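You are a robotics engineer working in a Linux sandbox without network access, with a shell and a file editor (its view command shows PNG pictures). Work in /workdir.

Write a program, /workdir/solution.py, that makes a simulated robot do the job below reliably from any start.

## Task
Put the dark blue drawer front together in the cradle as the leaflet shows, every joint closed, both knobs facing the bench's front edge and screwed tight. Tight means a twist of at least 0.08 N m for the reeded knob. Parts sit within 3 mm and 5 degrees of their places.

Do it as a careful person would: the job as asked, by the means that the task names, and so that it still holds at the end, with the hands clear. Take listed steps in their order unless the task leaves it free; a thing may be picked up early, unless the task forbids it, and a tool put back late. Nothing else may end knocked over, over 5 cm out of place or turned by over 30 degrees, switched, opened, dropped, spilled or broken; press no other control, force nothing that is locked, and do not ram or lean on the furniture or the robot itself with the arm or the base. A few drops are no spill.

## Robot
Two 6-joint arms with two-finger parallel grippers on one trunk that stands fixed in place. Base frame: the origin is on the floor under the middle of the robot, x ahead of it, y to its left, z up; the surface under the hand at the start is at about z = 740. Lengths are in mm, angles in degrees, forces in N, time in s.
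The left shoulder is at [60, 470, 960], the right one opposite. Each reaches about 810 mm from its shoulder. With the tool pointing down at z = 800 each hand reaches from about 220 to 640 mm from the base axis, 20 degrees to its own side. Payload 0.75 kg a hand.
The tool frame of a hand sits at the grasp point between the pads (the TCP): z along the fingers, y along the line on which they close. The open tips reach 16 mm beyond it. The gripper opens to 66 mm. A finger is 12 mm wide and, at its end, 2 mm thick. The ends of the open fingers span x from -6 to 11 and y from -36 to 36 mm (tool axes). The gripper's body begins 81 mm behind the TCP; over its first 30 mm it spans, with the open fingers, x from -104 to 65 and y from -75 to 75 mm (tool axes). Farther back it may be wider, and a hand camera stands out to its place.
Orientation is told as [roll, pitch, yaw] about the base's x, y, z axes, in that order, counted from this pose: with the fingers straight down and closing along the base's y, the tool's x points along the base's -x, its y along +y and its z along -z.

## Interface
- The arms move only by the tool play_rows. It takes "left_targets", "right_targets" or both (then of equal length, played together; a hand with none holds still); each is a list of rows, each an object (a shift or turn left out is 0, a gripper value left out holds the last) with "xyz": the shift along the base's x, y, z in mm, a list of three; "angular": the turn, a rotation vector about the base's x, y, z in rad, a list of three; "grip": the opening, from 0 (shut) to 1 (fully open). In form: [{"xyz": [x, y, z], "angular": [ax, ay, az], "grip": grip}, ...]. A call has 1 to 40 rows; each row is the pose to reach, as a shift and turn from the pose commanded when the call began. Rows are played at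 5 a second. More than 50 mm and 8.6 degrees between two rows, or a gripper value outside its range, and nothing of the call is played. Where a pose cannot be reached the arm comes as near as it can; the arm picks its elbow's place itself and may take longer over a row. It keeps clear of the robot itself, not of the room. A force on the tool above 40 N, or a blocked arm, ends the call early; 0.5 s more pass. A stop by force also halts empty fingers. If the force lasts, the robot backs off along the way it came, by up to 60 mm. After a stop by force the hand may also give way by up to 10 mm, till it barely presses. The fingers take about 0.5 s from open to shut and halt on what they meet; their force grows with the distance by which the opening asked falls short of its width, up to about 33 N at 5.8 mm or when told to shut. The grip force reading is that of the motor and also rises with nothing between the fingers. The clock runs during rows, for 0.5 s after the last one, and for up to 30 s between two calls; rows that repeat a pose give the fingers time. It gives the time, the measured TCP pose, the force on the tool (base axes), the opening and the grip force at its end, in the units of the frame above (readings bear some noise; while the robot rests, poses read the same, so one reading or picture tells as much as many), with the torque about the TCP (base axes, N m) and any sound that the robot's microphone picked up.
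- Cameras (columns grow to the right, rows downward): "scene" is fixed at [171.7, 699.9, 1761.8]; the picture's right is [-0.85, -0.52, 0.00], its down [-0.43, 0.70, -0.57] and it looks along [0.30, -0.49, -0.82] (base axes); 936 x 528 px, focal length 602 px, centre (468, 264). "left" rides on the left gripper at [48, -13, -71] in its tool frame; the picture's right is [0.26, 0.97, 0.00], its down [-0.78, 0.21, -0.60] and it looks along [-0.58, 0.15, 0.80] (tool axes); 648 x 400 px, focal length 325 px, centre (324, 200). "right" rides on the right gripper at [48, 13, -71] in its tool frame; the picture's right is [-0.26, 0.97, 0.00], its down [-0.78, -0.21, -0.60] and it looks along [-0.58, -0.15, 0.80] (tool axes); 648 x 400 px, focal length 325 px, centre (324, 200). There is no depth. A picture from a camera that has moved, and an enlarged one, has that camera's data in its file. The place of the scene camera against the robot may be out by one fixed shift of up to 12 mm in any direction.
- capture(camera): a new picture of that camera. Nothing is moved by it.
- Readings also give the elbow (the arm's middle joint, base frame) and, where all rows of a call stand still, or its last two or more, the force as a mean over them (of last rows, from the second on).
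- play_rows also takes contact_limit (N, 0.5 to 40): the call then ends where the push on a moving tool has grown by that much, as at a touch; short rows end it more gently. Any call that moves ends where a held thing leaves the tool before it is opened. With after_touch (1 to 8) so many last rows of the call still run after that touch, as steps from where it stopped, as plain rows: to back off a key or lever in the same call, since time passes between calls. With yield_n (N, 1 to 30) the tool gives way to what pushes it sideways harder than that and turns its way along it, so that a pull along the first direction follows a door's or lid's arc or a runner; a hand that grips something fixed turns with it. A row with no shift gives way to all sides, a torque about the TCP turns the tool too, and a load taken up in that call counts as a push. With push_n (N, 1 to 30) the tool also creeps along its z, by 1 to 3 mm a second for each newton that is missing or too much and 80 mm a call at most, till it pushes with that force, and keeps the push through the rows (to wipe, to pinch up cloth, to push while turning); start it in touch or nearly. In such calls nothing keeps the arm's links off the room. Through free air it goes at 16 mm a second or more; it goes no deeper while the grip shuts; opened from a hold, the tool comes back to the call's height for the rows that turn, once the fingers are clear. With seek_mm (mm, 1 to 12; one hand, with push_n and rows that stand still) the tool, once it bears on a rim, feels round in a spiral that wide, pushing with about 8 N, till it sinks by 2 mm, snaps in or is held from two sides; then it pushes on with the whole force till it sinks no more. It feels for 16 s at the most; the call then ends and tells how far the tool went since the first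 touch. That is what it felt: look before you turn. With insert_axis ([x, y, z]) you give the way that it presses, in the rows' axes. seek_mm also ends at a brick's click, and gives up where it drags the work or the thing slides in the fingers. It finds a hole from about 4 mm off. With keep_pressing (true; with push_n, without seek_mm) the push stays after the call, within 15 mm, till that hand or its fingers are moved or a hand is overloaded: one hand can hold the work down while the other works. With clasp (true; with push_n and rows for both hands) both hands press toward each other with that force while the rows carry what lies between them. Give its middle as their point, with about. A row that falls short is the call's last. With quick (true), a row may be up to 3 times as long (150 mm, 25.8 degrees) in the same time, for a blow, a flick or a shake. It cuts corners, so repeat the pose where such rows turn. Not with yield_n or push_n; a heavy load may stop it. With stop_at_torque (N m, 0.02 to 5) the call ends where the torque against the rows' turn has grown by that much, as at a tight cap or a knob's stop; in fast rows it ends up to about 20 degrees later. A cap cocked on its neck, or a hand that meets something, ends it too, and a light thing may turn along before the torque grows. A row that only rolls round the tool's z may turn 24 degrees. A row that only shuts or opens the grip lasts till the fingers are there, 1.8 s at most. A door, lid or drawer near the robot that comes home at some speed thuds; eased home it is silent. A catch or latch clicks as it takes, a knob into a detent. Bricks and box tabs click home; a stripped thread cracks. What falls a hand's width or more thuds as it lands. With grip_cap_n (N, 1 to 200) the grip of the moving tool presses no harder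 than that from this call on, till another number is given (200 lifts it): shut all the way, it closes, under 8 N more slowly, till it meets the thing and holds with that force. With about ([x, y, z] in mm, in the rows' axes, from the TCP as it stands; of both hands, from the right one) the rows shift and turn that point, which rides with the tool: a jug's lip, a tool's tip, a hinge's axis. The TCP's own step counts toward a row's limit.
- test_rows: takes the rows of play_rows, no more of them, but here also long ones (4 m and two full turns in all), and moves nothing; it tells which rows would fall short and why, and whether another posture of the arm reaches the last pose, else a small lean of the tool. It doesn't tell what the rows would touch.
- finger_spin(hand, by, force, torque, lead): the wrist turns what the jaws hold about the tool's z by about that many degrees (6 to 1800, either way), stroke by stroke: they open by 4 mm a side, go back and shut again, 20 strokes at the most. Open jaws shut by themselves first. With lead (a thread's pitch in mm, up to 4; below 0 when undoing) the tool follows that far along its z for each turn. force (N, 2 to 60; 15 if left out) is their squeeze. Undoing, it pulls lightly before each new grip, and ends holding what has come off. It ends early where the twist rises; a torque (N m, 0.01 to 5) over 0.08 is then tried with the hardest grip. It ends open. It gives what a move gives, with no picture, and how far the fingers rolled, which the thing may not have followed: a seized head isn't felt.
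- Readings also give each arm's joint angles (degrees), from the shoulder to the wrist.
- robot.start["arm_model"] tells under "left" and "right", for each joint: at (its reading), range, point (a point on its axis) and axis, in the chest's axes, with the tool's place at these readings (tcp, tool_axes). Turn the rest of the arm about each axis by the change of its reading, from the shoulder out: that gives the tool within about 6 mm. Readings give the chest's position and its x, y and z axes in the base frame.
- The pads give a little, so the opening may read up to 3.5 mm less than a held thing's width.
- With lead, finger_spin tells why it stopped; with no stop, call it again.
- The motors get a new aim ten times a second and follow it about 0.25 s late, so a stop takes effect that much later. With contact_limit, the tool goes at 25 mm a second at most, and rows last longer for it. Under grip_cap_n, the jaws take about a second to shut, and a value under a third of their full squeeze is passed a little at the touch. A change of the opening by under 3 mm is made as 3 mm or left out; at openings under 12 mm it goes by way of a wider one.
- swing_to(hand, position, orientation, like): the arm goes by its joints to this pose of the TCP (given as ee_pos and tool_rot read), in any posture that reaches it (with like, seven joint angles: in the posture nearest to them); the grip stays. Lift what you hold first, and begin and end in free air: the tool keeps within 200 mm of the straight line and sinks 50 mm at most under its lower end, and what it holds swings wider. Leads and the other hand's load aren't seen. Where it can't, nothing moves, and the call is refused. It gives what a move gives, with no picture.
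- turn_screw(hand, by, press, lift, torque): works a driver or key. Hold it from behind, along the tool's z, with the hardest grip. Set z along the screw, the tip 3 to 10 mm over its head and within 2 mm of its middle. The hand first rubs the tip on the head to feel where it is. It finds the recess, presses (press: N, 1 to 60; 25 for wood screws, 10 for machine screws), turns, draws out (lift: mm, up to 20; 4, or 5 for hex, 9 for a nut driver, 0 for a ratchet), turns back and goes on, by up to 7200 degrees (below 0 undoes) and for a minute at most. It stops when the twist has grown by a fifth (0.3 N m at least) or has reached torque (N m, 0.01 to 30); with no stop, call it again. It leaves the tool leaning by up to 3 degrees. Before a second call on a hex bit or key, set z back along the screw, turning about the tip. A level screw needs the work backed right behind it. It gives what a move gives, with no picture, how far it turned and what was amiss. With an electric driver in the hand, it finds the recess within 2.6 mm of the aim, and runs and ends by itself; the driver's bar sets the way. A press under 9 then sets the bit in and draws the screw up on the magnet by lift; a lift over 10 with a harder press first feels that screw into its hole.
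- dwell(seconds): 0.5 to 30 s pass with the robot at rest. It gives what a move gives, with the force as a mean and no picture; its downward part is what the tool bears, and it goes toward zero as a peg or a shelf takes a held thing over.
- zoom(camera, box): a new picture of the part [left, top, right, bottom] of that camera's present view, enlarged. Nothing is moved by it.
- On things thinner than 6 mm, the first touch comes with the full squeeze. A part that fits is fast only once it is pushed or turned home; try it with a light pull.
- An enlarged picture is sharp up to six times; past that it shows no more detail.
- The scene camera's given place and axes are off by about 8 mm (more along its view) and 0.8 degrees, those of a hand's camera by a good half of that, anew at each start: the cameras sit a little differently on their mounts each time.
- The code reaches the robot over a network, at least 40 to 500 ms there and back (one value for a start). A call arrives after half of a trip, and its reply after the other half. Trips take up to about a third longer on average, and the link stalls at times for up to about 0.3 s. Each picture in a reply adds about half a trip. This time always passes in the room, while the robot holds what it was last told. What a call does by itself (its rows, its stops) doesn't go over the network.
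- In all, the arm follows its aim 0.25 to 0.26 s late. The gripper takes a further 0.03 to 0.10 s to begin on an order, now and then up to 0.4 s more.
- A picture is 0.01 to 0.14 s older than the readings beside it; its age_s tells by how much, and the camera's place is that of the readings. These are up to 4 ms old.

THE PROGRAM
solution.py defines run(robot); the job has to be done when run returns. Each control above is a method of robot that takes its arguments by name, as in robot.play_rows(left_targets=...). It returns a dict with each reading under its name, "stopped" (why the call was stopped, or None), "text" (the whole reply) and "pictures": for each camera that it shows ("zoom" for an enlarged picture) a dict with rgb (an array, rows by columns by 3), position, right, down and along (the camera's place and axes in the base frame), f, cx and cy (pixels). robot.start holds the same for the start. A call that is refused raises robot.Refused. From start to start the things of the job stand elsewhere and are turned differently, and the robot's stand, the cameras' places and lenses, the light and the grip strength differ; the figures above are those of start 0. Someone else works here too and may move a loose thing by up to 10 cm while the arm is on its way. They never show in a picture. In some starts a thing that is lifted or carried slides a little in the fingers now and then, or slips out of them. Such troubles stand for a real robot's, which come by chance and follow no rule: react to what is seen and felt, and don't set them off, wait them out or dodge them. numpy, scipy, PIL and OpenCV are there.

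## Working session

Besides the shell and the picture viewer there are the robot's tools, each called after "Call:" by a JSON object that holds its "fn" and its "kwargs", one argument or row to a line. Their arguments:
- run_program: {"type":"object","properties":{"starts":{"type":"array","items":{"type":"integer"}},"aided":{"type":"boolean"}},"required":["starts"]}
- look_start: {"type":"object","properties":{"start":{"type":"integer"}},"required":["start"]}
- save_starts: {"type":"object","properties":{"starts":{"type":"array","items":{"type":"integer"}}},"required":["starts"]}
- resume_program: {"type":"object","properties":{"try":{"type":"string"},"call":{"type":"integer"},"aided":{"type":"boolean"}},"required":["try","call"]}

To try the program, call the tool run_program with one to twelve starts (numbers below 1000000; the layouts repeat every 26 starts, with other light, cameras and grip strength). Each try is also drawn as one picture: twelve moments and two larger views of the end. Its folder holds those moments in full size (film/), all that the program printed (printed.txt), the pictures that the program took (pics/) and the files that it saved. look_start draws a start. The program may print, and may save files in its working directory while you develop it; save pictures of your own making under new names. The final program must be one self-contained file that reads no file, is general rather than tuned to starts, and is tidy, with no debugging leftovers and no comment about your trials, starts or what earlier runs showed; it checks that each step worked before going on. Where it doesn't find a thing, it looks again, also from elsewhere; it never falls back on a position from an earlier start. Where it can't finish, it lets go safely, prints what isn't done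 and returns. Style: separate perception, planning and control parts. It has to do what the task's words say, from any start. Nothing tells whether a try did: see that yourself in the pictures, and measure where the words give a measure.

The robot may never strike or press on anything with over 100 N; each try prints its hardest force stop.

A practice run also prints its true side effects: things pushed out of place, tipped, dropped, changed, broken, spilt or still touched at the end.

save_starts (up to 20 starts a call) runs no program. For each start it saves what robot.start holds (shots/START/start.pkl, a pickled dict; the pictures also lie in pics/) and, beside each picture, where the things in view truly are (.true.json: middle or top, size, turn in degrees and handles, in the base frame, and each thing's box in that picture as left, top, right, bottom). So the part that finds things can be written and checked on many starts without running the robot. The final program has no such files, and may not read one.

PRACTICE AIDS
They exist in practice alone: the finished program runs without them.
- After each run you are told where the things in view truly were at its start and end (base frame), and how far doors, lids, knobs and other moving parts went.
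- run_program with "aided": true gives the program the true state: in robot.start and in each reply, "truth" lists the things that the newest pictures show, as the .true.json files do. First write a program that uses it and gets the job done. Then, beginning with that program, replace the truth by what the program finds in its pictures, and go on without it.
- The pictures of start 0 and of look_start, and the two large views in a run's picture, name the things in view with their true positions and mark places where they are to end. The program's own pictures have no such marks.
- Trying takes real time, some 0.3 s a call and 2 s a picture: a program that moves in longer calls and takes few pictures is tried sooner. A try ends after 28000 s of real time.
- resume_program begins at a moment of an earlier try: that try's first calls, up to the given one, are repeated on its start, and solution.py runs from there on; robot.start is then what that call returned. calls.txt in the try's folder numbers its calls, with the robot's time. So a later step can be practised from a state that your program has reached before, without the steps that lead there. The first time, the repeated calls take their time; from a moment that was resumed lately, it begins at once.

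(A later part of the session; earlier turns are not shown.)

```bash
cd /workdir && cat dev/k_job.py dev/z_run.py; diff dev_029/f_scene.py dev/f_scene.py; cat exp/s1.py
```

```text
# ======================================================================================
# Control: the job
# ======================================================================================


class Job(Fitter):
    """Follows the leaflet's steps."""

    PIECES_OF_WORK, SETBACKS, CORRECTIONS = 70, 16, 3

    def __init__(self, robot):
        super().__init__(robot)
        self.steps = assembly()
        self.slots, self.top = [slot for step in self.steps[1:] for slot in step], self.steps[-2][0]
        self.failures = self.reseatings = self.straightenings = 0
        self.stale, self.faults, self.moved = False, [], set()
        for hand in SIDE:
            self.scene.place_camera(hand, self.scene.view(hand, robot.start["pictures"][hand]))

    def take_stock(self):
        """Finds every thing's place, and which way round it lies."""
        if self.stale or self.scene.missing():
            self.stale = False
            self.survey()
        self.identify()

    def strike_out(self):
        """Opens the slots again whose parts are gone from them."""
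        self.steps[0][0].thing = self.scene.cradle
        for slot in self.slots:
            if slot.thing not in self.scene.things:
                slot.thing, slot.fast = None, False

    def move_aside(self, thing, slot=None):
        """Lays a held part down where it can be taken for a slot, or else where it is out of the way."""
        space, cradle = self.space(), self.scene.pose(self.scene.cradle)
        if not slot:
            space = built(space, [slot for slot in self.slots if slot.kind is not KNOB], cradle)
        option = Planner(space, thing, slot).resting_place(thing.holder, self.grasp_of(thing), self.is_bare)
        if not option:
            raise Setback(f"there is no room to lay the {thing.family} down")
        self.moved.add(thing)
        self.lay_down(thing, option)

    def clear_away(self, things):
        """Moves the first of some loose parts that can be taken out of the way; False if none can."""
        for thing in things:
            option = Planner(self.space(), thing).best_pick()
            if option:
                self.pick(thing, option)
                self.move_aside(thing)
                return True
        return False

    def fill(self, slots):
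        """Fills one of some slots, unless a part first has to be moved away that they would shut in."""
        scene, space, kind = self.scene, self.space(), slots[0].kind
        trapped = [thing for thing in scene.loose()
                   if thing not in self.moved and shut_in(space, thing, slots, scene.pose(scene.cradle))]
        parts = [thing for thing in trapped if thing.kind is kind][:1]
        stuck = [thing for thing in trapped if thing not in parts]
        if self.clear_away(stuck):
            return
        parts = parts or [thing for thing in scene.loose() if thing.kind is kind]
        options = [Option(option.cost, option.arm, option.grasp, slot=slot, thing=thing)
                   for slot, thing in itertools.product(slots, parts)
                   if (option := Planner(space, thing, slot).best_pick())]
        choice = cheapest(options)
        if stuck or not choice:
            if self.clear_away(part for thing in stuck or parts for part in obstacles(space, thing)):
                return
        if not choice:
            self.room.widen()
            raise Setback(f"no part for the {slots[0].title} can be taken")
        self.pick(choice.thing, choice)
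        self.deliver(choice.thing, sorted(slots, key=lambda slot: slot is not choice.slot))

    def deliver(self, thing, slots):
        """Puts a held part into one of some slots, if need be by the other hand, or else lays it down."""
        slots = [slot for slot in slots if slot.kind is thing.kind and not slot.thing]
        for _ in range(2):
            planners = [Planner(self.space(), thing, slot) for slot in slots]
            for planner in planners:
                put = planner.put(thing.holder, self.grasp_of(thing), STRETCH)
                if put:
                    return self.insert(planner.slot, thing, put)
            meeting = next(filter(None, (planner.handover(thing.holder, self.grasp_of(thing)) for planner in planners)), None)
            if not meeting:
                break
            self.pass_on(thing, meeting)
        self.move_aside(thing, *slots[:1])

    def next_slots(self):
        """The slots of the first step that aren't done."""
        return next(filter(None, ([slot for slot in step if not slot.fast] for step in self.steps[1:])), [])

    def inspect(self):
        """Looks at the front from both ends; returns the slots that gape, those out of place, and its top's lean in mm."""
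        scene, slots = self.scene, [slot for slot in self.slots if slot.thing]
        cradle = scene.pose(scene.cradle)
        for hand, s in SIDE.items():
            points = apply(cradle, list(itertools.product([-12], (-60 * s, -180 * s), (35, 120, 200))))
            goal = self.viewpoint(hand, points, facing=unit((-1, -1.2 * s, 0.7)), nearest=220)
            self.travel(goal, FULL_OPENING) if goal else self.park(hand)
        for slot in slots:
            scene.belief.loosen(slot.thing.name, spread(0.4, 0.6))
        scene.sway()
        self.expect([self.view(hand) for hand in SIDE], self.top.thing)
        cradle, gaping, astray = scene.pose(scene.cradle), [], []
        for slot in slots:
            distance, angle = gap(scene.pose(slot.thing), slot.nominal(cradle))
            if slot.kind is RAIL and self.offsets(slot, slot.thing)[0].max() > 2.2:
                gaping.append(slot)
            if distance > (3 if slot.kind is RAIL else 4) or angle > 5 * DEG:
                astray.append(slot)
        return gaping, astray, abs(apply(inverse(cradle), scene.pose(self.top.thing)[:3, 3])[0])

    def check_front(self):
        """Inspects the front, and corrects what can be corrected; it is then inspected again."""
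        gaping, astray, lean = self.inspect()
        if gaping and self.reseatings < self.CORRECTIONS:
            self.reseatings += 1
            self.top.fast = False
        elif (astray or lean > 2) and not self.next_slots() and self.straightenings < self.CORRECTIONS:
            self.straightenings += 1
            self.straighten(self.top)
        else:
            self.faults = gaping + astray

    def advance(self):
        """Does the next piece of work; returns whether there is none left."""
        self.strike_out()
        for hand in SIDE:
            if self.scene.held(hand):
                self.deliver(self.scene.held(hand), self.next_slots() if self.failures < 3 else [])
                return False
        slots = self.next_slots()
        slack = next((slot for slot in slots if slot.thing), None)
        if self.stale or self.scene.missing() or self.scene.identify():
            self.take_stock()
        elif self.faults is None and self.top.fast:
            self.check_front()
        elif slack and slack.kind is KNOB:
            self.faults = None
            self.tighten(slack, self.top)
        elif slack:
            self.reseat(slack)
        elif slots:
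            self.fill(slots)
        else:
            return True
        return False

    def recover(self, trouble):
        """Forgets what has turned out to be wrong; after two failures in a row, all is looked over again."""
        print(f"Setback: {trouble}")
        self.failures += 1
        self.stale = self.failures > 1
        for hand in filter(self.scene.held, SIDE):
            self.grip(hand, 0)
            if not self.grips(hand):
                self.scene.remove(self.scene.held(hand))
        if isinstance(trouble, Lost) and trouble.thing in self.scene.loose():
            self.scene.remove(trouble.thing)
        self.sync()

    def attempt(self, work):
        """Does some work and returns its result, or None after a setback."""
        try:
            return work()
        except (Setback, self.robot.Refused, np.linalg.LinAlgError) as trouble:
            self.recover(trouble)
            return None

    def carry_out(self):
        setbacks = 0
        for _ in range(self.PIECES_OF_WORK):
            finished = self.attempt(self.advance)
            if finished is None:
                setbacks += 1
            else:
                self.failures = 0
            if finished or setbacks == self.SETBACKS:
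                break
        for thing in filter(None, map(self.scene.held, SIDE)):
            self.attempt(lambda: self.move_aside(thing))
        for hand in 2 * list(SIDE):
            self.attempt(lambda: self.park(hand))

    def report(self):
        undone = [slot.title for slot in self.slots if not slot.fast or slot in (self.faults or [])]
        if undone:
            return "Not done: " + ", ".join(undone)
        return "The drawer front is done." if self.faults is not None else "Not done: the last check"


def run(robot):
    job = Job(robot)
    job.carry_out()
    print(job.report())
def run(robot):
    import traceback
    robot,job=restore(robot)
    try:
        job=upgrade(job or Job(robot)); job.SETBACKS=7; job.PIECES_OF_WORK=36
        job.carry_out(); say("END",job.report()); print(job.report())
    except Exception:
        say("CRASH",traceback.format_exc()[-900:]); print(traceback.format_exc().strip().split("\n")[-1]); checkpoint(job)
410c410,413
<         """Looks for all missing things in some views, the large ones first; if thorough, also for tumbled ones."""
---
>         """Looks for all missing things in some views, the large ones first.
> 
>         If thorough, it also looks for tumbled ones, and takes doubtful ones on trial: they may hide each other.
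>         """
413c416
<                 best = (self.PROOF[family], None)
---
>                 best = (self.PROOF[family] - 0.15 * thorough, None)
import sys; sys.path.insert(0,'/workdir/exp')
from off import *
S,V,_=load(sys.argv[1]); s=int(sys.argv[1].split('start')[1].split('/')[0])
old=Scene._try
def tr(self,views,family,kind,T,sl):
    t0=time.time(); r=old(self,views,family,kind,T,sl)
    if sys.argv[2] in ('v',family): print('  try',len(views),family,sl,T[:3,3].round(),T[:3,0].round(1),'->',r[2][:3,3].round(),r[2][:3,0].round(2),r[2][2,:3].round(2),'%.2f'%r[0],'%.1fs'%(time.time()-t0))
    return r
if len(sys.argv)>2: Scene._try=tr
t0=time.time(); tied=S.survey(V); print(len(tied),len(V),'%.1fs'%(time.time()-t0),compare(S,s),S.missing())
f=S.fit(tied,S.things,False); print([(t.name,'%.2f/%d'%f.support(t.frame)) for t in S.things])
sheet([draw(S,[v]) for v in V],3)
```

```bash
cd /workdir && cp dev_029/f_scene.py dev/f_scene.py && ./b.sh dev/[a-k]_*.py && python3 exp/names.py; ./b.sh dev/[a-z]_*.py; cat dev/y_debug.py
```

```text
used once: ['OPENBLAS_NUM_THREADS', 'BORDER_REPLICATE', 'BORDER_CONSTANT']
no such method: []
long lines 2 lines 3216


# ---- development only ----
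import glob, io, pickle, re, sys, time
np.set_printoptions(precision=1, suppress=True, linewidth=220)
G = globals()
def _registry():
    R = {}
    for k, v in G.items():
        if isinstance(v, type) and v.__module__ == G["__name__"]: R["c:" + k] = v
        elif isinstance(v, Kind): R["k:" + k] = v; R["s:" + k] = v.shape
        elif isinstance(v, Shape): R["h:" + k] = v
    for k, v in FINGERS.items(): R[f"f:{k}"] = v
    R["robot"] = G.get("ROBOT_NOW", R)
    return R
def dumps(obj):
    ids = {id(v): k for k, v in _registry().items()}
    f = io.BytesIO(); p = pickle.Pickler(f); p.persistent_id = lambda o: ids.get(id(o)); p.dump(obj); return f.getvalue()
def loads(b):
    R = _registry(); u = pickle.Unpickler(io.BytesIO(b)); u.persistent_load = R.__getitem__; return u.load()
class Counting:
    def __init__(self, robot):
        self._r, self.start, self.Refused, self.n, self.last = robot, robot.start, robot.Refused, 0, robot.start; self.time = robot.start['time']
    def __getattr__(self, name):
        def call(**kw):
            self.n += 1; self.last = r = getattr(self._r, name)(**kw); self.time = r.get('time', self.time)
            if "truth" in r:
                tt = r["truth"]; TRUTH["raw"] = tt
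                if name in ("capture", "zoom"): TRUTH["now"] = (TRUTH.get("now", []) if TRUTH.get("n") == self.n - 1 else []) + [x for x in tt if "centre" in x]; TRUTH["n"] = self.n
            if r.get("stopped") or name in ("finger_spin",) or re.search("sound|hear|crack|click|thud|out of reach", r["text"]): say("  !", name, r.get("stopped"), "|", " ".join(l for l in r["text"].split("\n") if "out of reach" in l or not re.match(r"(left|right|time|chest)", l))[:420])
            return r
        return call
def say(*a):
    r = G.get("ROBOT_NOW")
    if not r: return print(*a)
    with open("log.txt", "a") as f: print("[%d %.0f]" % (r.n, r.time), *a, file=f)
def overlay(rgb, E, gam=0.7):
    im = np.ascontiguousarray((255 * (rgb / 255.) ** gam).astype(np.uint8))
    for e in E:
        t = e.misfit(np.zeros_like(e.pixels), np.full(len(e.pixels), 1.5))[1] if hasattr(e, "offsets") else np.ones(len(e.pixels))
        for u, n, tt, f in zip(e.pixels, e.normal, t, e.firm):
            c = ((0, 255, 0) if f else (0, 220, 255)) if tt > 0.2 else (255, 0, 0)
            tn = np.array([n[1], -n[0]]) * 2
            cv2.line(im, tuple((16 * (u - tn)).astype(int).tolist()), tuple((16 * (u + tn)).astype(int).tolist()), c, 1, cv2.LINE_AA, 4)
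    return im
def wrap(cls, name):
    def deco(f):
        old = getattr(cls, name); setattr(cls, name, lambda *a, **k: f(old, *a, **k))
    return deco
@wrap(Scene, "view")
def _(old, self, camera, raw, *a, **k):
    v = old(self, camera, raw, *a, **k); v.picture.rgb = raw["rgb"]; v.picture.info = {k: x for k, x in raw.items() if k != "rgb"}
    v.picture.call = G["ROBOT_NOW"].n if "ROBOT_NOW" in G else 0
    return v
def draw(scene, views):
    ims = []
    for v in views:
        f = Fit(scene.belief, [v.with_bodies(scene.bodies())], [t.frame for t in scene.things]); f._sample()
        for e in f.edges: e.search(4, 9)
        im = overlay(v.picture.rgb, f.edges); ims.append(cv2.resize(im, None, fx=400 / im.shape[0], fy=400 / im.shape[0], interpolation=cv2.INTER_AREA))
    return np.hstack(ims)
def stash(tag, scene, views, extra=None):
    keep = [(v.picture.rgb, v.picture.channels) for v in views]
    for v in views: v.picture.rgb = v.picture.channels = None
    open(f"{tag}.pkl", "wb").write(dumps((scene, views, extra)))
    for v, k in zip(views, keep): v.picture.rgb, v.picture.channels = k
def describe(scene):
    return " ".join("%s%s" % (t.kind.name[:2] + t.name.split()[1], scene.pose(t)[:3, 3].round().astype(int)) for t in scene.things)
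SUP = []
@wrap(Scene, "fit")
def _(old, self, views, things, *a):
    f = old(self, views, things, *a); c = sum(f.counts.values(), np.zeros(2)); SUP.append("%d/%d" % tuple(c)); return f
TRUTH = {}
def errs(scene, watched):
    tr = TRUTH.get("now")
    if not tr: return ""
    def err(t):
        c = apply(scene.pose(t), (t.kind.probes.min(0) + t.kind.probes.max(0)) / 2)
        m = min(tr, key=lambda x: np.linalg.norm(np.array(x["centre"]) - c)); return c - m["centre"]
    ref = [t for t in scene.things if t.placed and t.kind is RAIL][:1]
    return "ERR " + " ".join(str(err(t) - (err(ref[0]) if ref and t is not ref[0] else 0)) for t in watched)
@wrap(Scene, "track")
def _(old, self, views, watched):
    if "ROBOT_NOW" not in G: return old(self, views, watched)
    n = G["ROBOT_NOW"].n; stash(f"look{n:04d}", self, views, watched); before = {t: self.pose(t) for t in self.things}; held = {t: self.belief.values[t.name] for t in watched}
    SUP.clear(); r = old(self, views, watched)
    cv2.imwrite(f"look{n:04d}.jpg", draw(self, views)[..., ::-1])
    gone = [t.name for t in before if t not in self.things]
    say("    look", " ".join("%s d%.1f/%.1f" % (t.name, gap(held[t], self.belief.values[t.name])[0], gap(held[t], self.belief.values[t.name])[1] / DEG) for t in watched), " ".join(SUP), "LOST" * bool(r), "GONE %s" % gone if gone else "", errs(self, watched))
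    return r
@wrap(Scene, "survey")
def _(old, self, views):
    if "ROBOT_NOW" not in G: return old(self, views)
    n = G["ROBOT_NOW"].n; stash(f"survey{n:04d}", self, views); t0 = time.process_time()
    r = old(self, views); say("survey tied", len(r), "of", len(views), describe(self), self.missing(), "%.0fs" % (time.process_time() - t0))
    return r
def checkpoint(job):
    r = G["ROBOT_NOW"]
    if "time" not in r.last: r.dwell(seconds=0.5)
    say("checkpoint"); open("state%04d_t%.2f.pkl" % (r.n, r.last["time"]), "wb").write(dumps(job))
def restore(robot):
    """The job as it was saved at the moment that this run resumes."""
    G["ROBOT_NOW"] = r = Counting(robot)
    if robot.start["time"] > 0:
        start = os.getcwd().split("start")[-1].split("_")[0]
        f = sorted(glob.glob("/workdir/runs/*start%s*/state*_t%.2f.pkl" % (start, robot.start["time"])))[-1]
        r.n = int(f.split("state")[-1][:4]); print("resumed", f)
        return r, loads(open(f, "rb").read())
    return r, None
def gd(g): return 'w%d at%s z%s x%s'%(g.width,g.tool[:3,3].round(),g.tool[:3,2].round(1),g.tool[:3,0].round(1))
@wrap(Fitter,"pick")
def _(old,self,thing,o):
    say("PICK",thing.name,o.arm.hand,gd(o.grasp),"cost %.1f"%o.cost,"q",(o.arm.q/DEG).round(),getattr(o,'slot',None) and o.slot.title); old(self,thing,o); say("  held",gd(self.grasp_of(thing)),"width",self.scene.opening[o.arm.hand])
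@wrap(Fitter,"pass_on")
def _(old,self,thing,o):
    say("PASS",thing.name,gd(o.grasp),"cost %.1f"%o.cost,o.pose[:3,3]); old(self,thing,o); say("  held",gd(self.grasp_of(thing)),"width",self.scene.opening[thing.holder])
@wrap(Fitter,"lay_down")
def _(old,self,thing,o):
    say("LAY",thing.name,o.pose[:3,3],"cost %.1f"%o.cost); old(self,thing,o)
@wrap(Fitter,"insert")
def _(old,self,slot,thing,o):
    say("INSERT",slot.title,thing.holder,"cost %.1f"%o.cost,"q",(o.arm.q/DEG).round()); return old(self,slot,thing,o)
@wrap(Fitter,"offsets")
def _(old,self,slot,thing,*a):
    r=old(self,slot,thing,*a); K=slot.socket(self.scene.pose); T=inverse(K)@self.scene.pose(thing); B=inverse(self.scene.pose(self.scene.cradle))@K
    say("    lift %.1f..%.1f aside %.1f"%(r[0].min(),r[0].max(),np.linalg.norm(r[1],axis=1).max()),(T[:3,3]-slot.offset[:3,3]),"rot",rotation_vector(T[:3,:3]@slot.offset[:3,:3].T)/DEG,"lean %.1f"%(np.arcsin(B[0,2])/DEG),"F",np.array(self.arms.reply[thing.holder+"_ft_force"]).round() if thing.holder else ""); return r
@wrap(Fitter,"step_in")
def _(old,self,slot,thing,entry,nudge):
    say("  STEP",slot.title,entry,nudge); return old(self,slot,thing,entry,nudge)
@wrap(Fitter,"push_home")
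def _(old,self,slot,thing,force):
    say("  PUSH",slot.title,force); return old(self,slot,thing,force)
@wrap(Fitter,"twist")
def _(old,self,hand,moves,sq):
    r=old(self,hand,moves,sq); say("  twist",[(o,round(a/DEG)) for o,a in moves],sq,"%.2f"%r,self.scene.opening[hand],self.arms.reply[hand+"_ee_pos"]); return r
@wrap(Fitter,"pull_tight")
def _(old,self,*a):
    r=old(self,*a); say("TIGHT",r); return r
@wrap(Fitter,"reseat")
def _(old,self,slot):
    say("RESEAT",slot.title); return old(self,slot)
@wrap(Fitter,"tighten")
def _(old,self,slot,rail):
    say("TIGHTEN",slot.title); return old(self,slot,rail)
@wrap(Fitter,"steady")
def _(old,self,o,rail,cams):
    say("STEADY",o.arm.hand,gd(o.grasp),"cost %.1f"%o.cost); old(self,o,rail,cams); S=self.scene; h=o.arm.hand
    say("  steady miss",(S.tool(h)-rail.nominal(S.pose(S.cradle))@o.grasp.tool)[:3,3],"F",self.arms.reply[h+"_ft_force"])
@wrap(Job,"inspect")
def _(old,self):
    r=old(self); c=self.scene.pose(self.scene.cradle)
    say("INSPECT",[s.title for s in r[0]],[s.title for s in r[1]],"%.1f"%r[2]," ".join(str((inverse(c)@self.scene.pose(s.thing))[:3,3]-s.nominal(np.eye(4))[:3,3]) for s in self.slots if s.thing))
    say("  TRUE",sorted({(x["name"].split()[-1][:2],*map(int,x["centre"])) for x in TRUTH.get("now",[]) if x["name"]!="leaflet"})); return r
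@wrap(Job,"advance")
def _(old,self):
    if self.scene.things: checkpoint(self)
    return old(self)
@wrap(Job,"recover")
def _(old,self,trouble):
    import traceback
    say("SETBACK",repr(trouble)[:110],[f.name for f in traceback.extract_tb(trouble.__traceback__) if f.name not in ("<lambda>","_")][2:]); return old(self,trouble)
@wrap(Fitter,"centre_on")
def _(old,self,hand,slot):
    r=old(self,hand,slot); S=self.scene; say("  knob lift %.1f at"%r,apply(inverse(slot.nominal(S.pose(S.cradle))),S.pose(slot.thing)[:3,3]),"true",sorted({(x["name"].split()[-1][:2],*map(int,x["centre"])) for x in TRUTH.get("now",[]) if x["name"].split()[-1] in ("panel","knob","rail")}),"F other",self.arms.reply[other(hand)+"_ft_force"]); return r
@wrap(Hands,"settle")
def _(old,self,hand,tool,points,tol,*a,**k):
    ms=[]; g=self.glide
    def gl(h,t): ms.append((self.scene.tool(hand)-tool)[:3,3]); g(h,t)
    self.glide=gl
    try: old(self,hand,tool,points,tol,*a,**k)
    finally: del self.glide
    if len(ms)>2: say("    settle",*ms,(self.scene.tool(hand)-tool)[:3,3],"F",np.array(self.arms.reply[hand+"_ft_force"]).round())
def upgrade(job):
    """Brings a job that was saved by older code up to date."""
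    if not hasattr(job,"top"):
        new=assembly()
        for a,b in zip(sum(job.steps,[]),sum(new,[])): b.thing,b.fast=a.thing,getattr(a,"fast",bool(a.thing))
        job.steps=new; job.slots=[s for st in new[1:] for s in st]; job.top=new[-2][0]; job.faults=[]; job.moved=set(); job.steadying=None
        for t in job.scene.things:
            if t.grasp: t.grasp.planned=True
    for k,v in dict(failures=0,reseatings=0,straightenings=0,stale=False).items(): job.__dict__.setdefault(k,v)
    job.scene.__dict__.setdefault("fallen",set())
    job.room.__dict__.setdefault("margins",2)
    if not hasattr(job,"room"):
        job.room=Room(job.middle); job.leaflet=None
        if job.back is not None: job.room.back=job.back
    return job
```

```bash
cd /workdir && for f in dev/[a-k]_*.py; do diff -q $f dev_029/$(basename $f); done; diff dev_029/g_plan.py dev/g_plan.py; diff dev_029/i_hands.py dev/i_hands.py; diff dev_029/j_skills.py dev/j_skills.py
```

```text
Files dev/g_plan.py and dev_029/g_plan.py differ
Files dev/i_hands.py and dev_029/i_hands.py differ
Files dev/j_skills.py and dev_029/j_skills.py differ
378a379,388
>     def grooved(self, lift):
>         """Whether the slot's tenons are well in their groove so far from home; the work then leans with the hand."""
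>         return TENON in self.entries and lift < TENON - 5
> 
>     def upright_socket(self, poses, cradle):
>         """The socket as it would be if the work stood upright."""
>         upright = self.base.nominal(cradle)
>         T = inverse(upright) @ self.socket(poses)
>         return upright @ pose(rot_x(rotation_vector(T[:3, :3])[0]), T[:3, 3] * (0, 1, 1))
> 
110,111c110,112
<     def settle(self, hand, tool, points, tolerance, way=np.zeros(3), tries=5):
<         """Brings the tool to a pose, till some points (in tool axes) are within the tolerance; along `way`, thrice that."""
---
>     def settle(self, hand, tool, points, tolerance, ways=(), tries=5):
>         """Brings the tool to a pose, till some points (in tool axes) are within the tolerance; along `ways`, thrice that."""
>         weights = np.eye(3) - sum(np.outer(way, way) for way in ways) * 2 / 3
113,114c114
<             misses = apply(self.scene.tool(hand), points) - apply(tool, points)
<             miss = np.linalg.norm(misses - np.outer(misses @ way, way) * 2 / 3, axis=1).max()
---
>             miss = np.linalg.norm((apply(self.scene.tool(hand), points) - apply(tool, points)) @ weights, axis=1).max()
86,87c86,88
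<         T = slot.socket(self.scene.pose) @ shifted(slot.raised(lift), nudge) @ pose(rot_x(roll))
<         return T @ self.grasp_of(thing).tool
---
>         poses = self.scene.pose
>         socket = slot.upright_socket(poses, poses(self.scene.cradle)) if slot.grooved(lift) else slot.socket(poses)
>         return socket @ shifted(slot.raised(lift), nudge) @ pose(rot_x(roll)) @ self.grasp_of(thing).tool
90c91
<         """How far the part's leading points are from home: along the way in, and aside from it; and its turn."""
---
>         """How far the part's leading points are from home: along the way in, and aside from it (as vectors); its turn."""
94c95
<         return lifts, np.linalg.norm(ways + lifts[:, None] * slot.way, axis=1), gap(T, slot.offset)[1]
---
>         return lifts, ways + lifts[:, None] * slot.way, gap(T, slot.offset)[1]
128c129,130
<         """Brings the part's leading end, by sight, just short of an entry."""
---
>         """Brings the part's leading end, by sight, just short of an entry. What a groove guides is left to it."""
>         guided = slot.grooved(entry + 3.5)
131c133
<             self.settle(thing.holder, self.aim(slot, thing, entry + 3.5, nudge), points, 0.7, slot.way)
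---
>             self.settle(thing.holder, self.aim(slot, thing, entry + 3.5, nudge), points, 0.7, [slot.way] + guided * [EX])
135c137,138
<             if aside.max() < 0.9 + 0.2 * attempt and angle < (1.5 + 0.3 * attempt) * DEG and lifts.max() < entry + 7:
---
>             miss = np.abs(aside[:, 1]) if guided else np.linalg.norm(aside, axis=1)
>             if miss.max() < 0.9 + 0.2 * attempt and angle < (1.5 + 2 * guided + 0.3 * attempt) * DEG and lifts.max() < entry + 7:
145,147c148,153
<         """Takes the part gently a little past an entry."""
<         if self.push(slot, thing, entry - 4.5, nudge, 0).max() > entry - 2.5:
<             self.push(slot, thing, entry - 4.5, nudge, 3)
---
>         """Takes the part gently a little past an entry, and more firmly if it seems to be only just in."""
>         lift = self.push(slot, thing, entry - 4.5, nudge, 0).max()
>         if lift > entry - 2.5:
>             lift = self.push(slot, thing, entry - 4.5, nudge, 3).max()
>         if entry - 2.5 < lift < entry - 0.5:
>             self.push(slot, thing, entry - 6, nudge, 6)
203c209
<             self.settle(hand, home @ self.grasp_of(thing).tool, self.PADS, 0.6, EZ)
---
>             self.settle(hand, home @ self.grasp_of(thing).tool, self.PADS, 0.6, [EZ])
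238c244
<         if lifts.mean() > 2.5 or lifts.max() > 4 or aside.max() > 8 or angle > 6 * DEG:
---
>         if lifts.mean() > 2.5 or lifts.max() > 4 or np.linalg.norm(aside, axis=1).max() > 8 or angle > 6 * DEG:
347c353
<         self.settle(hand, tool, self.PADS, 0.8, EZ)
---
>         self.settle(hand, tool, self.PADS, 0.8, [EZ])
369c375,376
<             self.open_and_leave(hand, grasp, home)
---
>             self.grip(hand, grasp.opening)
>             self.glide(hand, *grasp.approach(home)[1:], stride=8)
```

```bash
cd /workdir && rm -rf dev_030 && cp -r dev dev_030 && df -h /workdir | tail -1 && du -sh runs
```

```text
/dev/vda        252G   22G   61G  26% /
20G	runs
```

Call:
{"fn": "run_program", "kwargs": {
  "starts": [104,106,109,110,112,114,119,121,123,124,125,129],
  "aided": true
}}

```text
start 104: the program ran to its end; ended at 1377 s after 840 calls; force stops 0; side effects: none; picture: runs/030_start104/film.png
truly, at the start (base frame, mm): frame rail middle [394.0, 100.0, 762.0], turned -88.0 degrees; frame rail middle [310.0, 102.0, 750.0], turned -88.0 degrees; frame stile middle [320.0, 384.0, 750.0], turned 2.0 degrees; frame muntin middle [412.0, 423.0, 750.0], turned 5.0 degrees; frame stile middle [496.0, 386.0, 750.0], turned 1.0 degrees; infill panel middle [569.0, -10.0, 756.0], turned 87.0 degrees; infill panel middle [391.0, -352.0, 750.0], turned 55.0 degrees; reeded knob middle [557.0, 390.0, 754.0], turned 169.0 degrees; reeded knob middle [459.0, -139.0, 754.0], turned -161.0 degrees
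truly, at the end (base frame, mm): frame rail middle [472.0, 91.0, 774.0], turned -90.0 degrees; frame rail middle [472.0, 92.0, 920.0], turned -90.0 degrees; frame stile middle [472.0, -66.0, 847.0], turned 90.0 degrees; frame muntin middle [472.0, 91.0, 847.0], turned -90.0 degrees; frame stile middle [472.0, 249.0, 847.0], turned -90.0 degrees; infill panel middle [466.0, 171.0, 846.0], turned 90.0 degrees; infill panel middle [466.0, 12.0, 846.0], turned -90.0 degrees; reeded knob middle [453.0, 171.0, 846.0], turned 90.0 degrees; reeded knob middle [453.0, 12.0, 846.0], turned -90.0 degrees
Setback: the panel isn't where it should be
Setback: there is no way for the left arm
Setback: there is no way for the left arm
Setback: there is no way for the left arm
Setback: the knob isn't where it should be
The drawer front is done.

start 106: the program ran to its end; ended at 1039 s after 774 calls; force stops 0; side effects: none; picture: runs/030_start106/film.png
truly, at the start (base frame, mm): frame rail middle [382.0, -8.0, 762.0], turned -89.0 degrees; frame rail middle [317.0, -34.0, 750.0], turned -92.0 degrees; frame stile middle [338.0, 314.0, 750.0], turned 5.0 degrees; frame muntin middle [424.0, 291.0, 750.0], turned -13.0 degrees; frame stile middle [557.0, 335.0, 750.0], turned 19.0 degrees; infill panel middle [375.0, -377.0, 760.0], turned 165.0 degrees; infill panel middle [525.0, -5.0, 760.0], turned 149.0 degrees; reeded knob middle [422.0, 434.0, 754.0], turned 113.0 degrees; reeded knob middle [535.0, -439.0, 754.0], turned -22.0 degrees
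truly, at the end (base frame, mm): frame rail middle [471.0, -11.0, 774.0], turned -90.0 degrees; frame rail middle [472.0, -11.0, 920.0], turned -90.0 degrees; frame stile middle [472.0, -169.0, 847.0], turned 90.0 degrees; frame muntin middle [472.0, -11.0, 847.0], turned -90.0 degrees; frame stile middle [472.0, 146.0, 847.0], turned -90.0 degrees; infill panel middle [465.0, -90.0, 846.0], turned 90.0 degrees; infill panel middle [465.0, 69.0, 846.0], turned -90.0 degrees; reeded knob middle [453.0, 69.0, 846.0], turned 90.0 degrees; reeded knob middle [453.0, -90.0, 846.0], turned 90.0 degrees
The drawer front is done.

start 109: the program ran to its end; ended at 1547 s after 875 calls; force stops 0; side effects: none; picture: runs/030_start109/film.png
truly, at the start (base frame, mm): frame rail middle [387.0, 127.0, 762.0], turned -90.0 degrees; frame rail middle [327.0, 61.0, 750.0], turned -90.0 degrees; frame stile middle [330.0, 422.0, 750.0], turned 10.0 degrees; frame muntin middle [447.0, 431.0, 750.0], turned 1.0 degrees; frame stile middle [562.0, 423.0, 750.0], turned -2.0 degrees; infill panel middle [565.0, 64.0, 757.0], turned 128.0 degrees; infill panel middle [542.0, -154.0, 763.0], turned -147.0 degrees; reeded knob middle [372.0, 553.0, 754.0], turned 70.0 degrees; reeded knob middle [579.0, -326.0, 754.0], turned 107.0 degrees
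truly, at the end (base frame, mm): frame rail middle [471.0, 91.0, 774.0], turned -90.0 degrees; frame rail middle [472.0, 91.0, 920.0], turned -90.0 degrees; frame stile middle [472.0, -66.0, 847.0], turned 90.0 degrees; frame muntin middle [472.0, 91.0, 847.0], turned -90.0 degrees; frame stile middle [472.0, 249.0, 847.0], turned -90.0 degrees; infill panel middle [466.0, 170.0, 846.0], turned -90.0 degrees; infill panel middle [466.0, 12.0, 846.0], turned -90.0 degrees; reeded knob middle [453.0, 170.0, 846.0], turned 90.0 degrees; reeded knob middle [453.0, 12.0, 846.0], turned -90.0 degrees
Setback: there is no way for the right arm
The drawer front is done.

start 110: the program ran to its end; ended at 1080 s after 682 calls; force stops 0; side effects: none; picture: runs/030_start110/film.png
truly, at the start (base frame, mm): frame rail middle [417.0, 91.0, 762.0], turned -91.0 degrees; frame rail middle [340.0, 168.0, 750.0], turned -96.0 degrees; frame stile middle [331.0, 477.0, 750.0], turned 8.0 degrees; frame muntin middle [415.0, 498.0, 750.0], turned 10.0 degrees; frame stile middle [548.0, 370.0, 750.0], turned 13.0 degrees; infill panel middle [455.0, -197.0, 764.0], turned -103.0 degrees; infill panel middle [586.0, 33.0, 750.0], turned 100.0 degrees; reeded knob middle [438.0, 632.0, 754.0], turned -72.0 degrees; reeded knob middle [602.0, -216.0, 754.0], turned -175.0 degrees
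truly, at the end (base frame, mm): frame rail middle [471.0, 139.0, 774.0], turned -90.0 degrees; frame rail middle [471.0, 139.0, 920.0], turned -90.0 degrees; frame stile middle [471.0, 296.0, 847.0], turned -90.0 degrees; frame muntin middle [472.0, 139.0, 847.0], turned -90.0 degrees; frame stile middle [472.0, -19.0, 847.0], turned 90.0 degrees; infill panel middle [465.0, 60.0, 846.0], turned 90.0 degrees; infill panel middle [465.0, 218.0, 846.0], turned -90.0 degrees; reeded knob middle [453.0, 218.0, 846.0], turned -89.0 degrees; reeded knob middle [453.0, 60.0, 846.0], turned -90.0 degrees
The drawer front is done.

start 112: the program ran to its end; ended at 1078 s after 806 calls; force stops 0; side effects: none; picture: runs/030_start112/film.png
truly, at the start (base frame, mm): frame rail middle [388.0, -31.0, 762.0], turned -93.0 degrees; frame rail middle [325.0, -77.0, 750.0], turned -88.0 degrees; frame stile middle [330.0, 246.0, 750.0], turned -6.0 degrees; frame muntin middle [457.0, 278.0, 750.0], turned -8.0 degrees; frame stile middle [587.0, 265.0, 750.0], turned 14.0 degrees; infill panel middle [365.0, -363.0, 764.0], turned -90.0 degrees; infill panel middle [570.0, -53.0, 757.0], turned -121.0 degrees; reeded knob middle [319.0, 354.0, 754.0], turned -75.0 degrees; reeded knob middle [445.0, -565.0, 754.0], turned -58.0 degrees
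truly, at the end (base frame, mm): frame rail middle [471.0, -59.0, 774.0], turned -90.0 degrees; frame rail middle [472.0, -59.0, 920.0], turned -90.0 degrees; frame stile middle [472.0, -216.0, 847.0], turned 90.0 degrees; frame muntin middle [472.0, -59.0, 847.0], turned -90.0 degrees; frame stile middle [472.0, 99.0, 847.0], turned -90.0 degrees; infill panel middle [465.0, -137.0, 846.0], turned -90.0 degrees; infill panel middle [465.0, 21.0, 846.0], turned -90.0 degrees; reeded knob middle [453.0, 21.0, 846.0], turned -90.0 degrees; reeded knob middle [453.0, -137.0, 846.0], turned -90.0 degrees
The drawer front is done.

start 114: the program ran to its end; ended at 1035 s after 748 calls; force stops 0; side effects: none; picture: runs/030_start114/film.png
truly, at the start (base frame, mm): frame rail middle [398.0, 28.0, 762.0], turned -91.0 degrees; frame rail middle [320.0, 26.0, 750.0], turned -86.0 degrees; frame stile middle [312.0, 314.0, 750.0], turned 5.0 degrees; frame muntin middle [398.0, 296.0, 750.0], turned -10.0 degrees; frame stile middle [521.0, 289.0, 750.0], turned 19.0 degrees; infill panel middle [365.0, -313.0, 764.0], turned -90.0 degrees; infill panel middle [565.0, -81.0, 757.0], turned -49.0 degrees; reeded knob middle [467.0, 447.0, 754.0], turned -78.0 degrees; reeded knob middle [345.0, -447.0, 754.0], turned 9.0 degrees
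truly, at the end (base frame, mm): frame rail middle [471.0, -11.0, 774.0], turned -90.0 degrees; frame rail middle [472.0, -11.0, 920.0], turned -90.0 degrees; frame stile middle [472.0, -169.0, 847.0], turned 90.0 degrees; frame muntin middle [472.0, -11.0, 847.0], turned 90.0 degrees; frame stile middle [472.0, 146.0, 847.0], turned -90.0 degrees; infill panel middle [466.0, 67.0, 846.0], turned 90.0 degrees; infill panel middle [466.0, -90.0, 846.0], turned 90.0 degrees; reeded knob middle [453.0, 67.0, 846.0], turned -90.0 degrees; reeded knob middle [453.0, -90.0, 846.0], turned 90.0 degrees
Setback: the top rail isn't home
The drawer front is done.

start 119: the program ran to its end; ended at 1000 s after 667 calls; force stops 0; side effects: none; picture: runs/030_start119/film.png
truly, at the start (base frame, mm): frame rail middle [384.0, 45.0, 762.0], turned -91.0 degrees; frame rail middle [327.0, 87.0, 750.0], turned -91.0 degrees; frame stile middle [314.0, 416.0, 750.0], turned 3.0 degrees; frame muntin middle [397.0, 408.0, 750.0], turned -2.0 degrees; frame stile middle [481.0, 432.0, 750.0], turned -9.0 degrees; infill panel middle [612.0, -183.0, 757.0], turned 12.0 degrees; infill panel middle [599.0, 39.0, 750.0], turned -83.0 degrees; reeded knob middle [461.0, 557.0, 754.0], turned 83.0 degrees; reeded knob middle [354.0, -406.0, 754.0], turned 179.0 degrees
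truly, at the end (base frame, mm): frame rail middle [471.0, 91.0, 774.0], turned -90.0 degrees; frame rail middle [472.0, 91.0, 920.0], turned -90.0 degrees; frame stile middle [472.0, 248.0, 847.0], turned -90.0 degrees; frame muntin middle [472.0, 91.0, 847.0], turned 90.0 degrees; frame stile middle [472.0, -66.0, 847.0], turned 90.0 degrees; infill panel middle [466.0, 13.0, 846.0], turned 90.0 degrees; infill panel middle [466.0, 170.0, 846.0], turned -90.0 degrees; reeded knob middle [453.0, 170.0, 846.0], turned 90.0 degrees; reeded knob middle [453.0, 13.0, 846.0], turned -90.0 degrees; leaflet middle [695.0, 476.0, 873.0], turned -108.0 degrees
Setback: the knob isn't where it should be
The drawer front is done.

start 121: the program ran to its end; ended at 1142 s after 688 calls; force stops 0; side effects: none; picture: runs/030_start121/film.png
truly, at the start (base frame, mm): frame rail middle [600.0, 159.0, 762.0], turned 74.0 degrees; frame rail middle [365.0, 112.0, 750.0], turned -95.0 degrees; frame stile middle [320.0, 387.0, 750.0], turned 0.0 degrees; frame muntin middle [393.0, 400.0, 750.0], turned -7.0 degrees; frame stile middle [522.0, 445.0, 750.0], turned 6.0 degrees; infill panel middle [354.0, -201.0, 764.0], turned 10.0 degrees; infill panel middle [592.0, -159.0, 758.0], turned 104.0 degrees; reeded knob middle [439.0, 533.0, 754.0], turned -100.0 degrees; reeded knob middle [402.0, -359.0, 754.0], turned -5.0 degrees
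truly, at the end (base frame, mm): frame rail middle [471.0, 91.0, 774.0], turned 90.0 degrees; frame rail middle [472.0, 91.0, 920.0], turned -90.0 degrees; frame stile middle [472.0, -66.0, 847.0], turned 90.0 degrees; frame muntin middle [472.0, 91.0, 847.0], turned 90.0 degrees; frame stile middle [472.0, 249.0, 847.0], turned -90.0 degrees; infill panel middle [465.0, 13.0, 846.0], turned -90.0 degrees; infill panel middle [465.0, 170.0, 846.0], turned 90.0 degrees; reeded knob middle [453.0, 170.0, 846.0], turned -90.0 degrees; reeded knob middle [453.0, 13.0, 846.0], turned -90.0 degrees
The drawer front is done.

start 123: the program ran to its end; ended at 1137 s after 717 calls; force stops 0; side effects: none; picture: runs/030_start123/film.png
truly, at the start (base frame, mm): frame rail middle [387.0, 94.0, 762.0], turned -93.0 degrees; frame rail middle [321.0, 118.0, 750.0], turned -88.0 degrees; frame stile middle [330.0, 433.0, 750.0], turned 9.0 degrees; frame muntin middle [403.0, 407.0, 750.0], turned 0.0 degrees; frame stile middle [483.0, 393.0, 750.0], turned -4.0 degrees; infill panel middle [395.0, -183.0, 764.0], turned 77.0 degrees; infill panel middle [613.0, -118.0, 750.0], turned 97.0 degrees; reeded knob middle [438.0, 603.0, 754.0], turned 174.0 degrees; reeded knob middle [398.0, -341.0, 754.0], turned -59.0 degrees; leaflet middle [644.0, 482.0, 873.0], turned -84.0 degrees
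truly, at the end (base frame, mm): frame rail middle [471.0, 91.0, 774.0], turned -90.0 degrees; frame rail middle [472.0, 91.0, 920.0], turned -90.0 degrees; frame stile middle [472.0, 249.0, 847.0], turned -90.0 degrees; frame muntin middle [472.0, 91.0, 847.0], turned -90.0 degrees; frame stile middle [472.0, -66.0, 847.0], turned 90.0 degrees; infill panel middle [465.0, 14.0, 846.0], turned -90.0 degrees; infill panel middle [465.0, 171.0, 846.0], turned 90.0 degrees; reeded knob middle [453.0, 171.0, 846.0], turned 90.0 degrees; reeded knob middle [453.0, 14.0, 846.0], turned -90.0 degrees; leaflet middle [644.0, 482.0, 873.0], turned -84.0 degrees
Setback: the knob isn't where it should be
The drawer front is done.

start 124: the program ran to its end; ended at 1557 s after 917 calls; force stops 0; side effects: none; picture: runs/030_start124/film.png
truly, at the start (base frame, mm): frame rail middle [394.0, -3.0, 762.0], turned -91.0 degrees; frame rail middle [324.0, 2.0, 750.0], turned -94.0 degrees; frame stile middle [318.0, 274.0, 750.0], turned 3.0 degrees; frame muntin middle [416.0, 267.0, 750.0], turned 1.0 degrees; frame stile middle [507.0, 285.0, 750.0], turned 6.0 degrees; infill panel middle [365.0, -313.0, 764.0], turned -90.0 degrees; infill panel middle [462.0, -470.0, 750.0], turned -22.0 degrees; reeded knob middle [511.0, 437.0, 754.0], turned -14.0 degrees; reeded knob middle [587.0, -122.0, 754.0], turned 123.0 degrees
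truly, at the end (base frame, mm): frame rail middle [472.0, -11.0, 774.0], turned -90.0 degrees; frame rail middle [472.0, -11.0, 920.0], turned -90.0 degrees; frame stile middle [472.0, -169.0, 847.0], turned 90.0 degrees; frame muntin middle [472.0, -11.0, 847.0], turned -90.0 degrees; frame stile middle [472.0, 146.0, 847.0], turned -90.0 degrees; infill panel middle [466.0, 67.0, 846.0], turned -90.0 degrees; infill panel middle [466.0, -89.0, 846.0], turned -90.0 degrees; reeded knob middle [453.0, 67.0, 846.0], turned 90.0 degrees; reeded knob middle [453.0, -89.0, 846.0], turned -17.0 degrees; leaflet middle [653.0, 363.0, 873.0], turned -90.0 degrees
Setback: there is no way for the right arm
Setback: the right stile isn't home
Setback: the right stile isn't home
Setback: the muntin isn't home
The drawer front is done.

start 125: the program ran to its end; ended at 1175 s after 865 calls; force stops 0; side effects: none; picture: runs/030_start125/film.png
truly, at the start (base frame, mm): frame rail middle [395.0, 8.0, 762.0], turned -88.0 degrees; frame rail middle [319.0, 68.0, 750.0], turned -89.0 degrees; frame stile middle [312.0, 355.0, 750.0], turned 4.0 degrees; frame muntin middle [401.0, 299.0, 750.0], turned -13.0 degrees; frame stile middle [485.0, 354.0, 750.0], turned 6.0 degrees; infill panel middle [409.0, -351.0, 759.0], turned -39.0 degrees; infill panel middle [600.0, -136.0, 750.0], turned 83.0 degrees; reeded knob middle [340.0, 466.0, 754.0], turned -54.0 degrees; reeded knob middle [577.0, -353.0, 754.0], turned -40.0 degrees
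truly, at the end (base frame, mm): frame rail middle [471.0, 41.0, 774.0], turned -90.0 degrees; frame rail middle [472.0, 41.0, 920.0], turned -90.0 degrees; frame stile middle [472.0, -116.0, 847.0], turned 90.0 degrees; frame muntin middle [472.0, 41.0, 847.0], turned -90.0 degrees; frame stile middle [472.0, 198.0, 847.0], turned -90.0 degrees; infill panel middle [466.0, -39.0, 846.0], turned -90.0 degrees; infill panel middle [466.0, 120.0, 846.0], turned 90.0 degrees; reeded knob middle [453.0, 120.0, 846.0], turned -90.0 degrees; reeded knob middle [453.0, -39.0, 846.0], turned -90.0 degrees
Setback: the left stile won't go in
The drawer front is done.

start 129: the program ran to its end; ended at 1099 s after 758 calls; force stops 0; side effects: none; picture: runs/030_start129/film.png
truly, at the start (base frame, mm): frame rail middle [460.0, 58.0, 762.0], turned 94.0 degrees; frame rail middle [375.0, 105.0, 750.0], turned -88.0 degrees; frame stile middle [373.0, 394.0, 750.0], turned -1.0 degrees; frame muntin middle [484.0, 393.0, 750.0], turned 16.0 degrees; frame stile middle [641.0, 321.0, 750.0], turned 21.0 degrees; infill panel middle [415.0, -213.0, 764.0], turned -90.0 degrees; infill panel middle [664.0, -210.0, 757.0], turned 48.0 degrees; reeded knob middle [503.0, 504.0, 754.0], turned -25.0 degrees; reeded knob middle [375.0, -323.0, 754.0], turned -97.0 degrees
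truly, at the end (base frame, mm): frame rail middle [522.0, 91.0, 774.0], turned 90.0 degrees; frame rail middle [522.0, 91.0, 920.0], turned -90.0 degrees; frame stile middle [522.0, 249.0, 847.0], turned -90.0 degrees; frame muntin middle [522.0, 91.0, 847.0], turned -90.0 degrees; frame stile middle [522.0, -66.0, 847.0], turned 90.0 degrees; infill panel middle [516.0, 14.0, 846.0], turned 90.0 degrees; infill panel middle [516.0, 170.0, 846.0], turned 90.0 degrees; reeded knob middle [503.0, 170.0, 846.0], turned -90.0 degrees; reeded knob middle [503.0, 14.0, 846.0], turned -90.0 degrees
Setback: the upright isn't where it should be
Setback: there is no way for the right arm
The drawer front is done.
```

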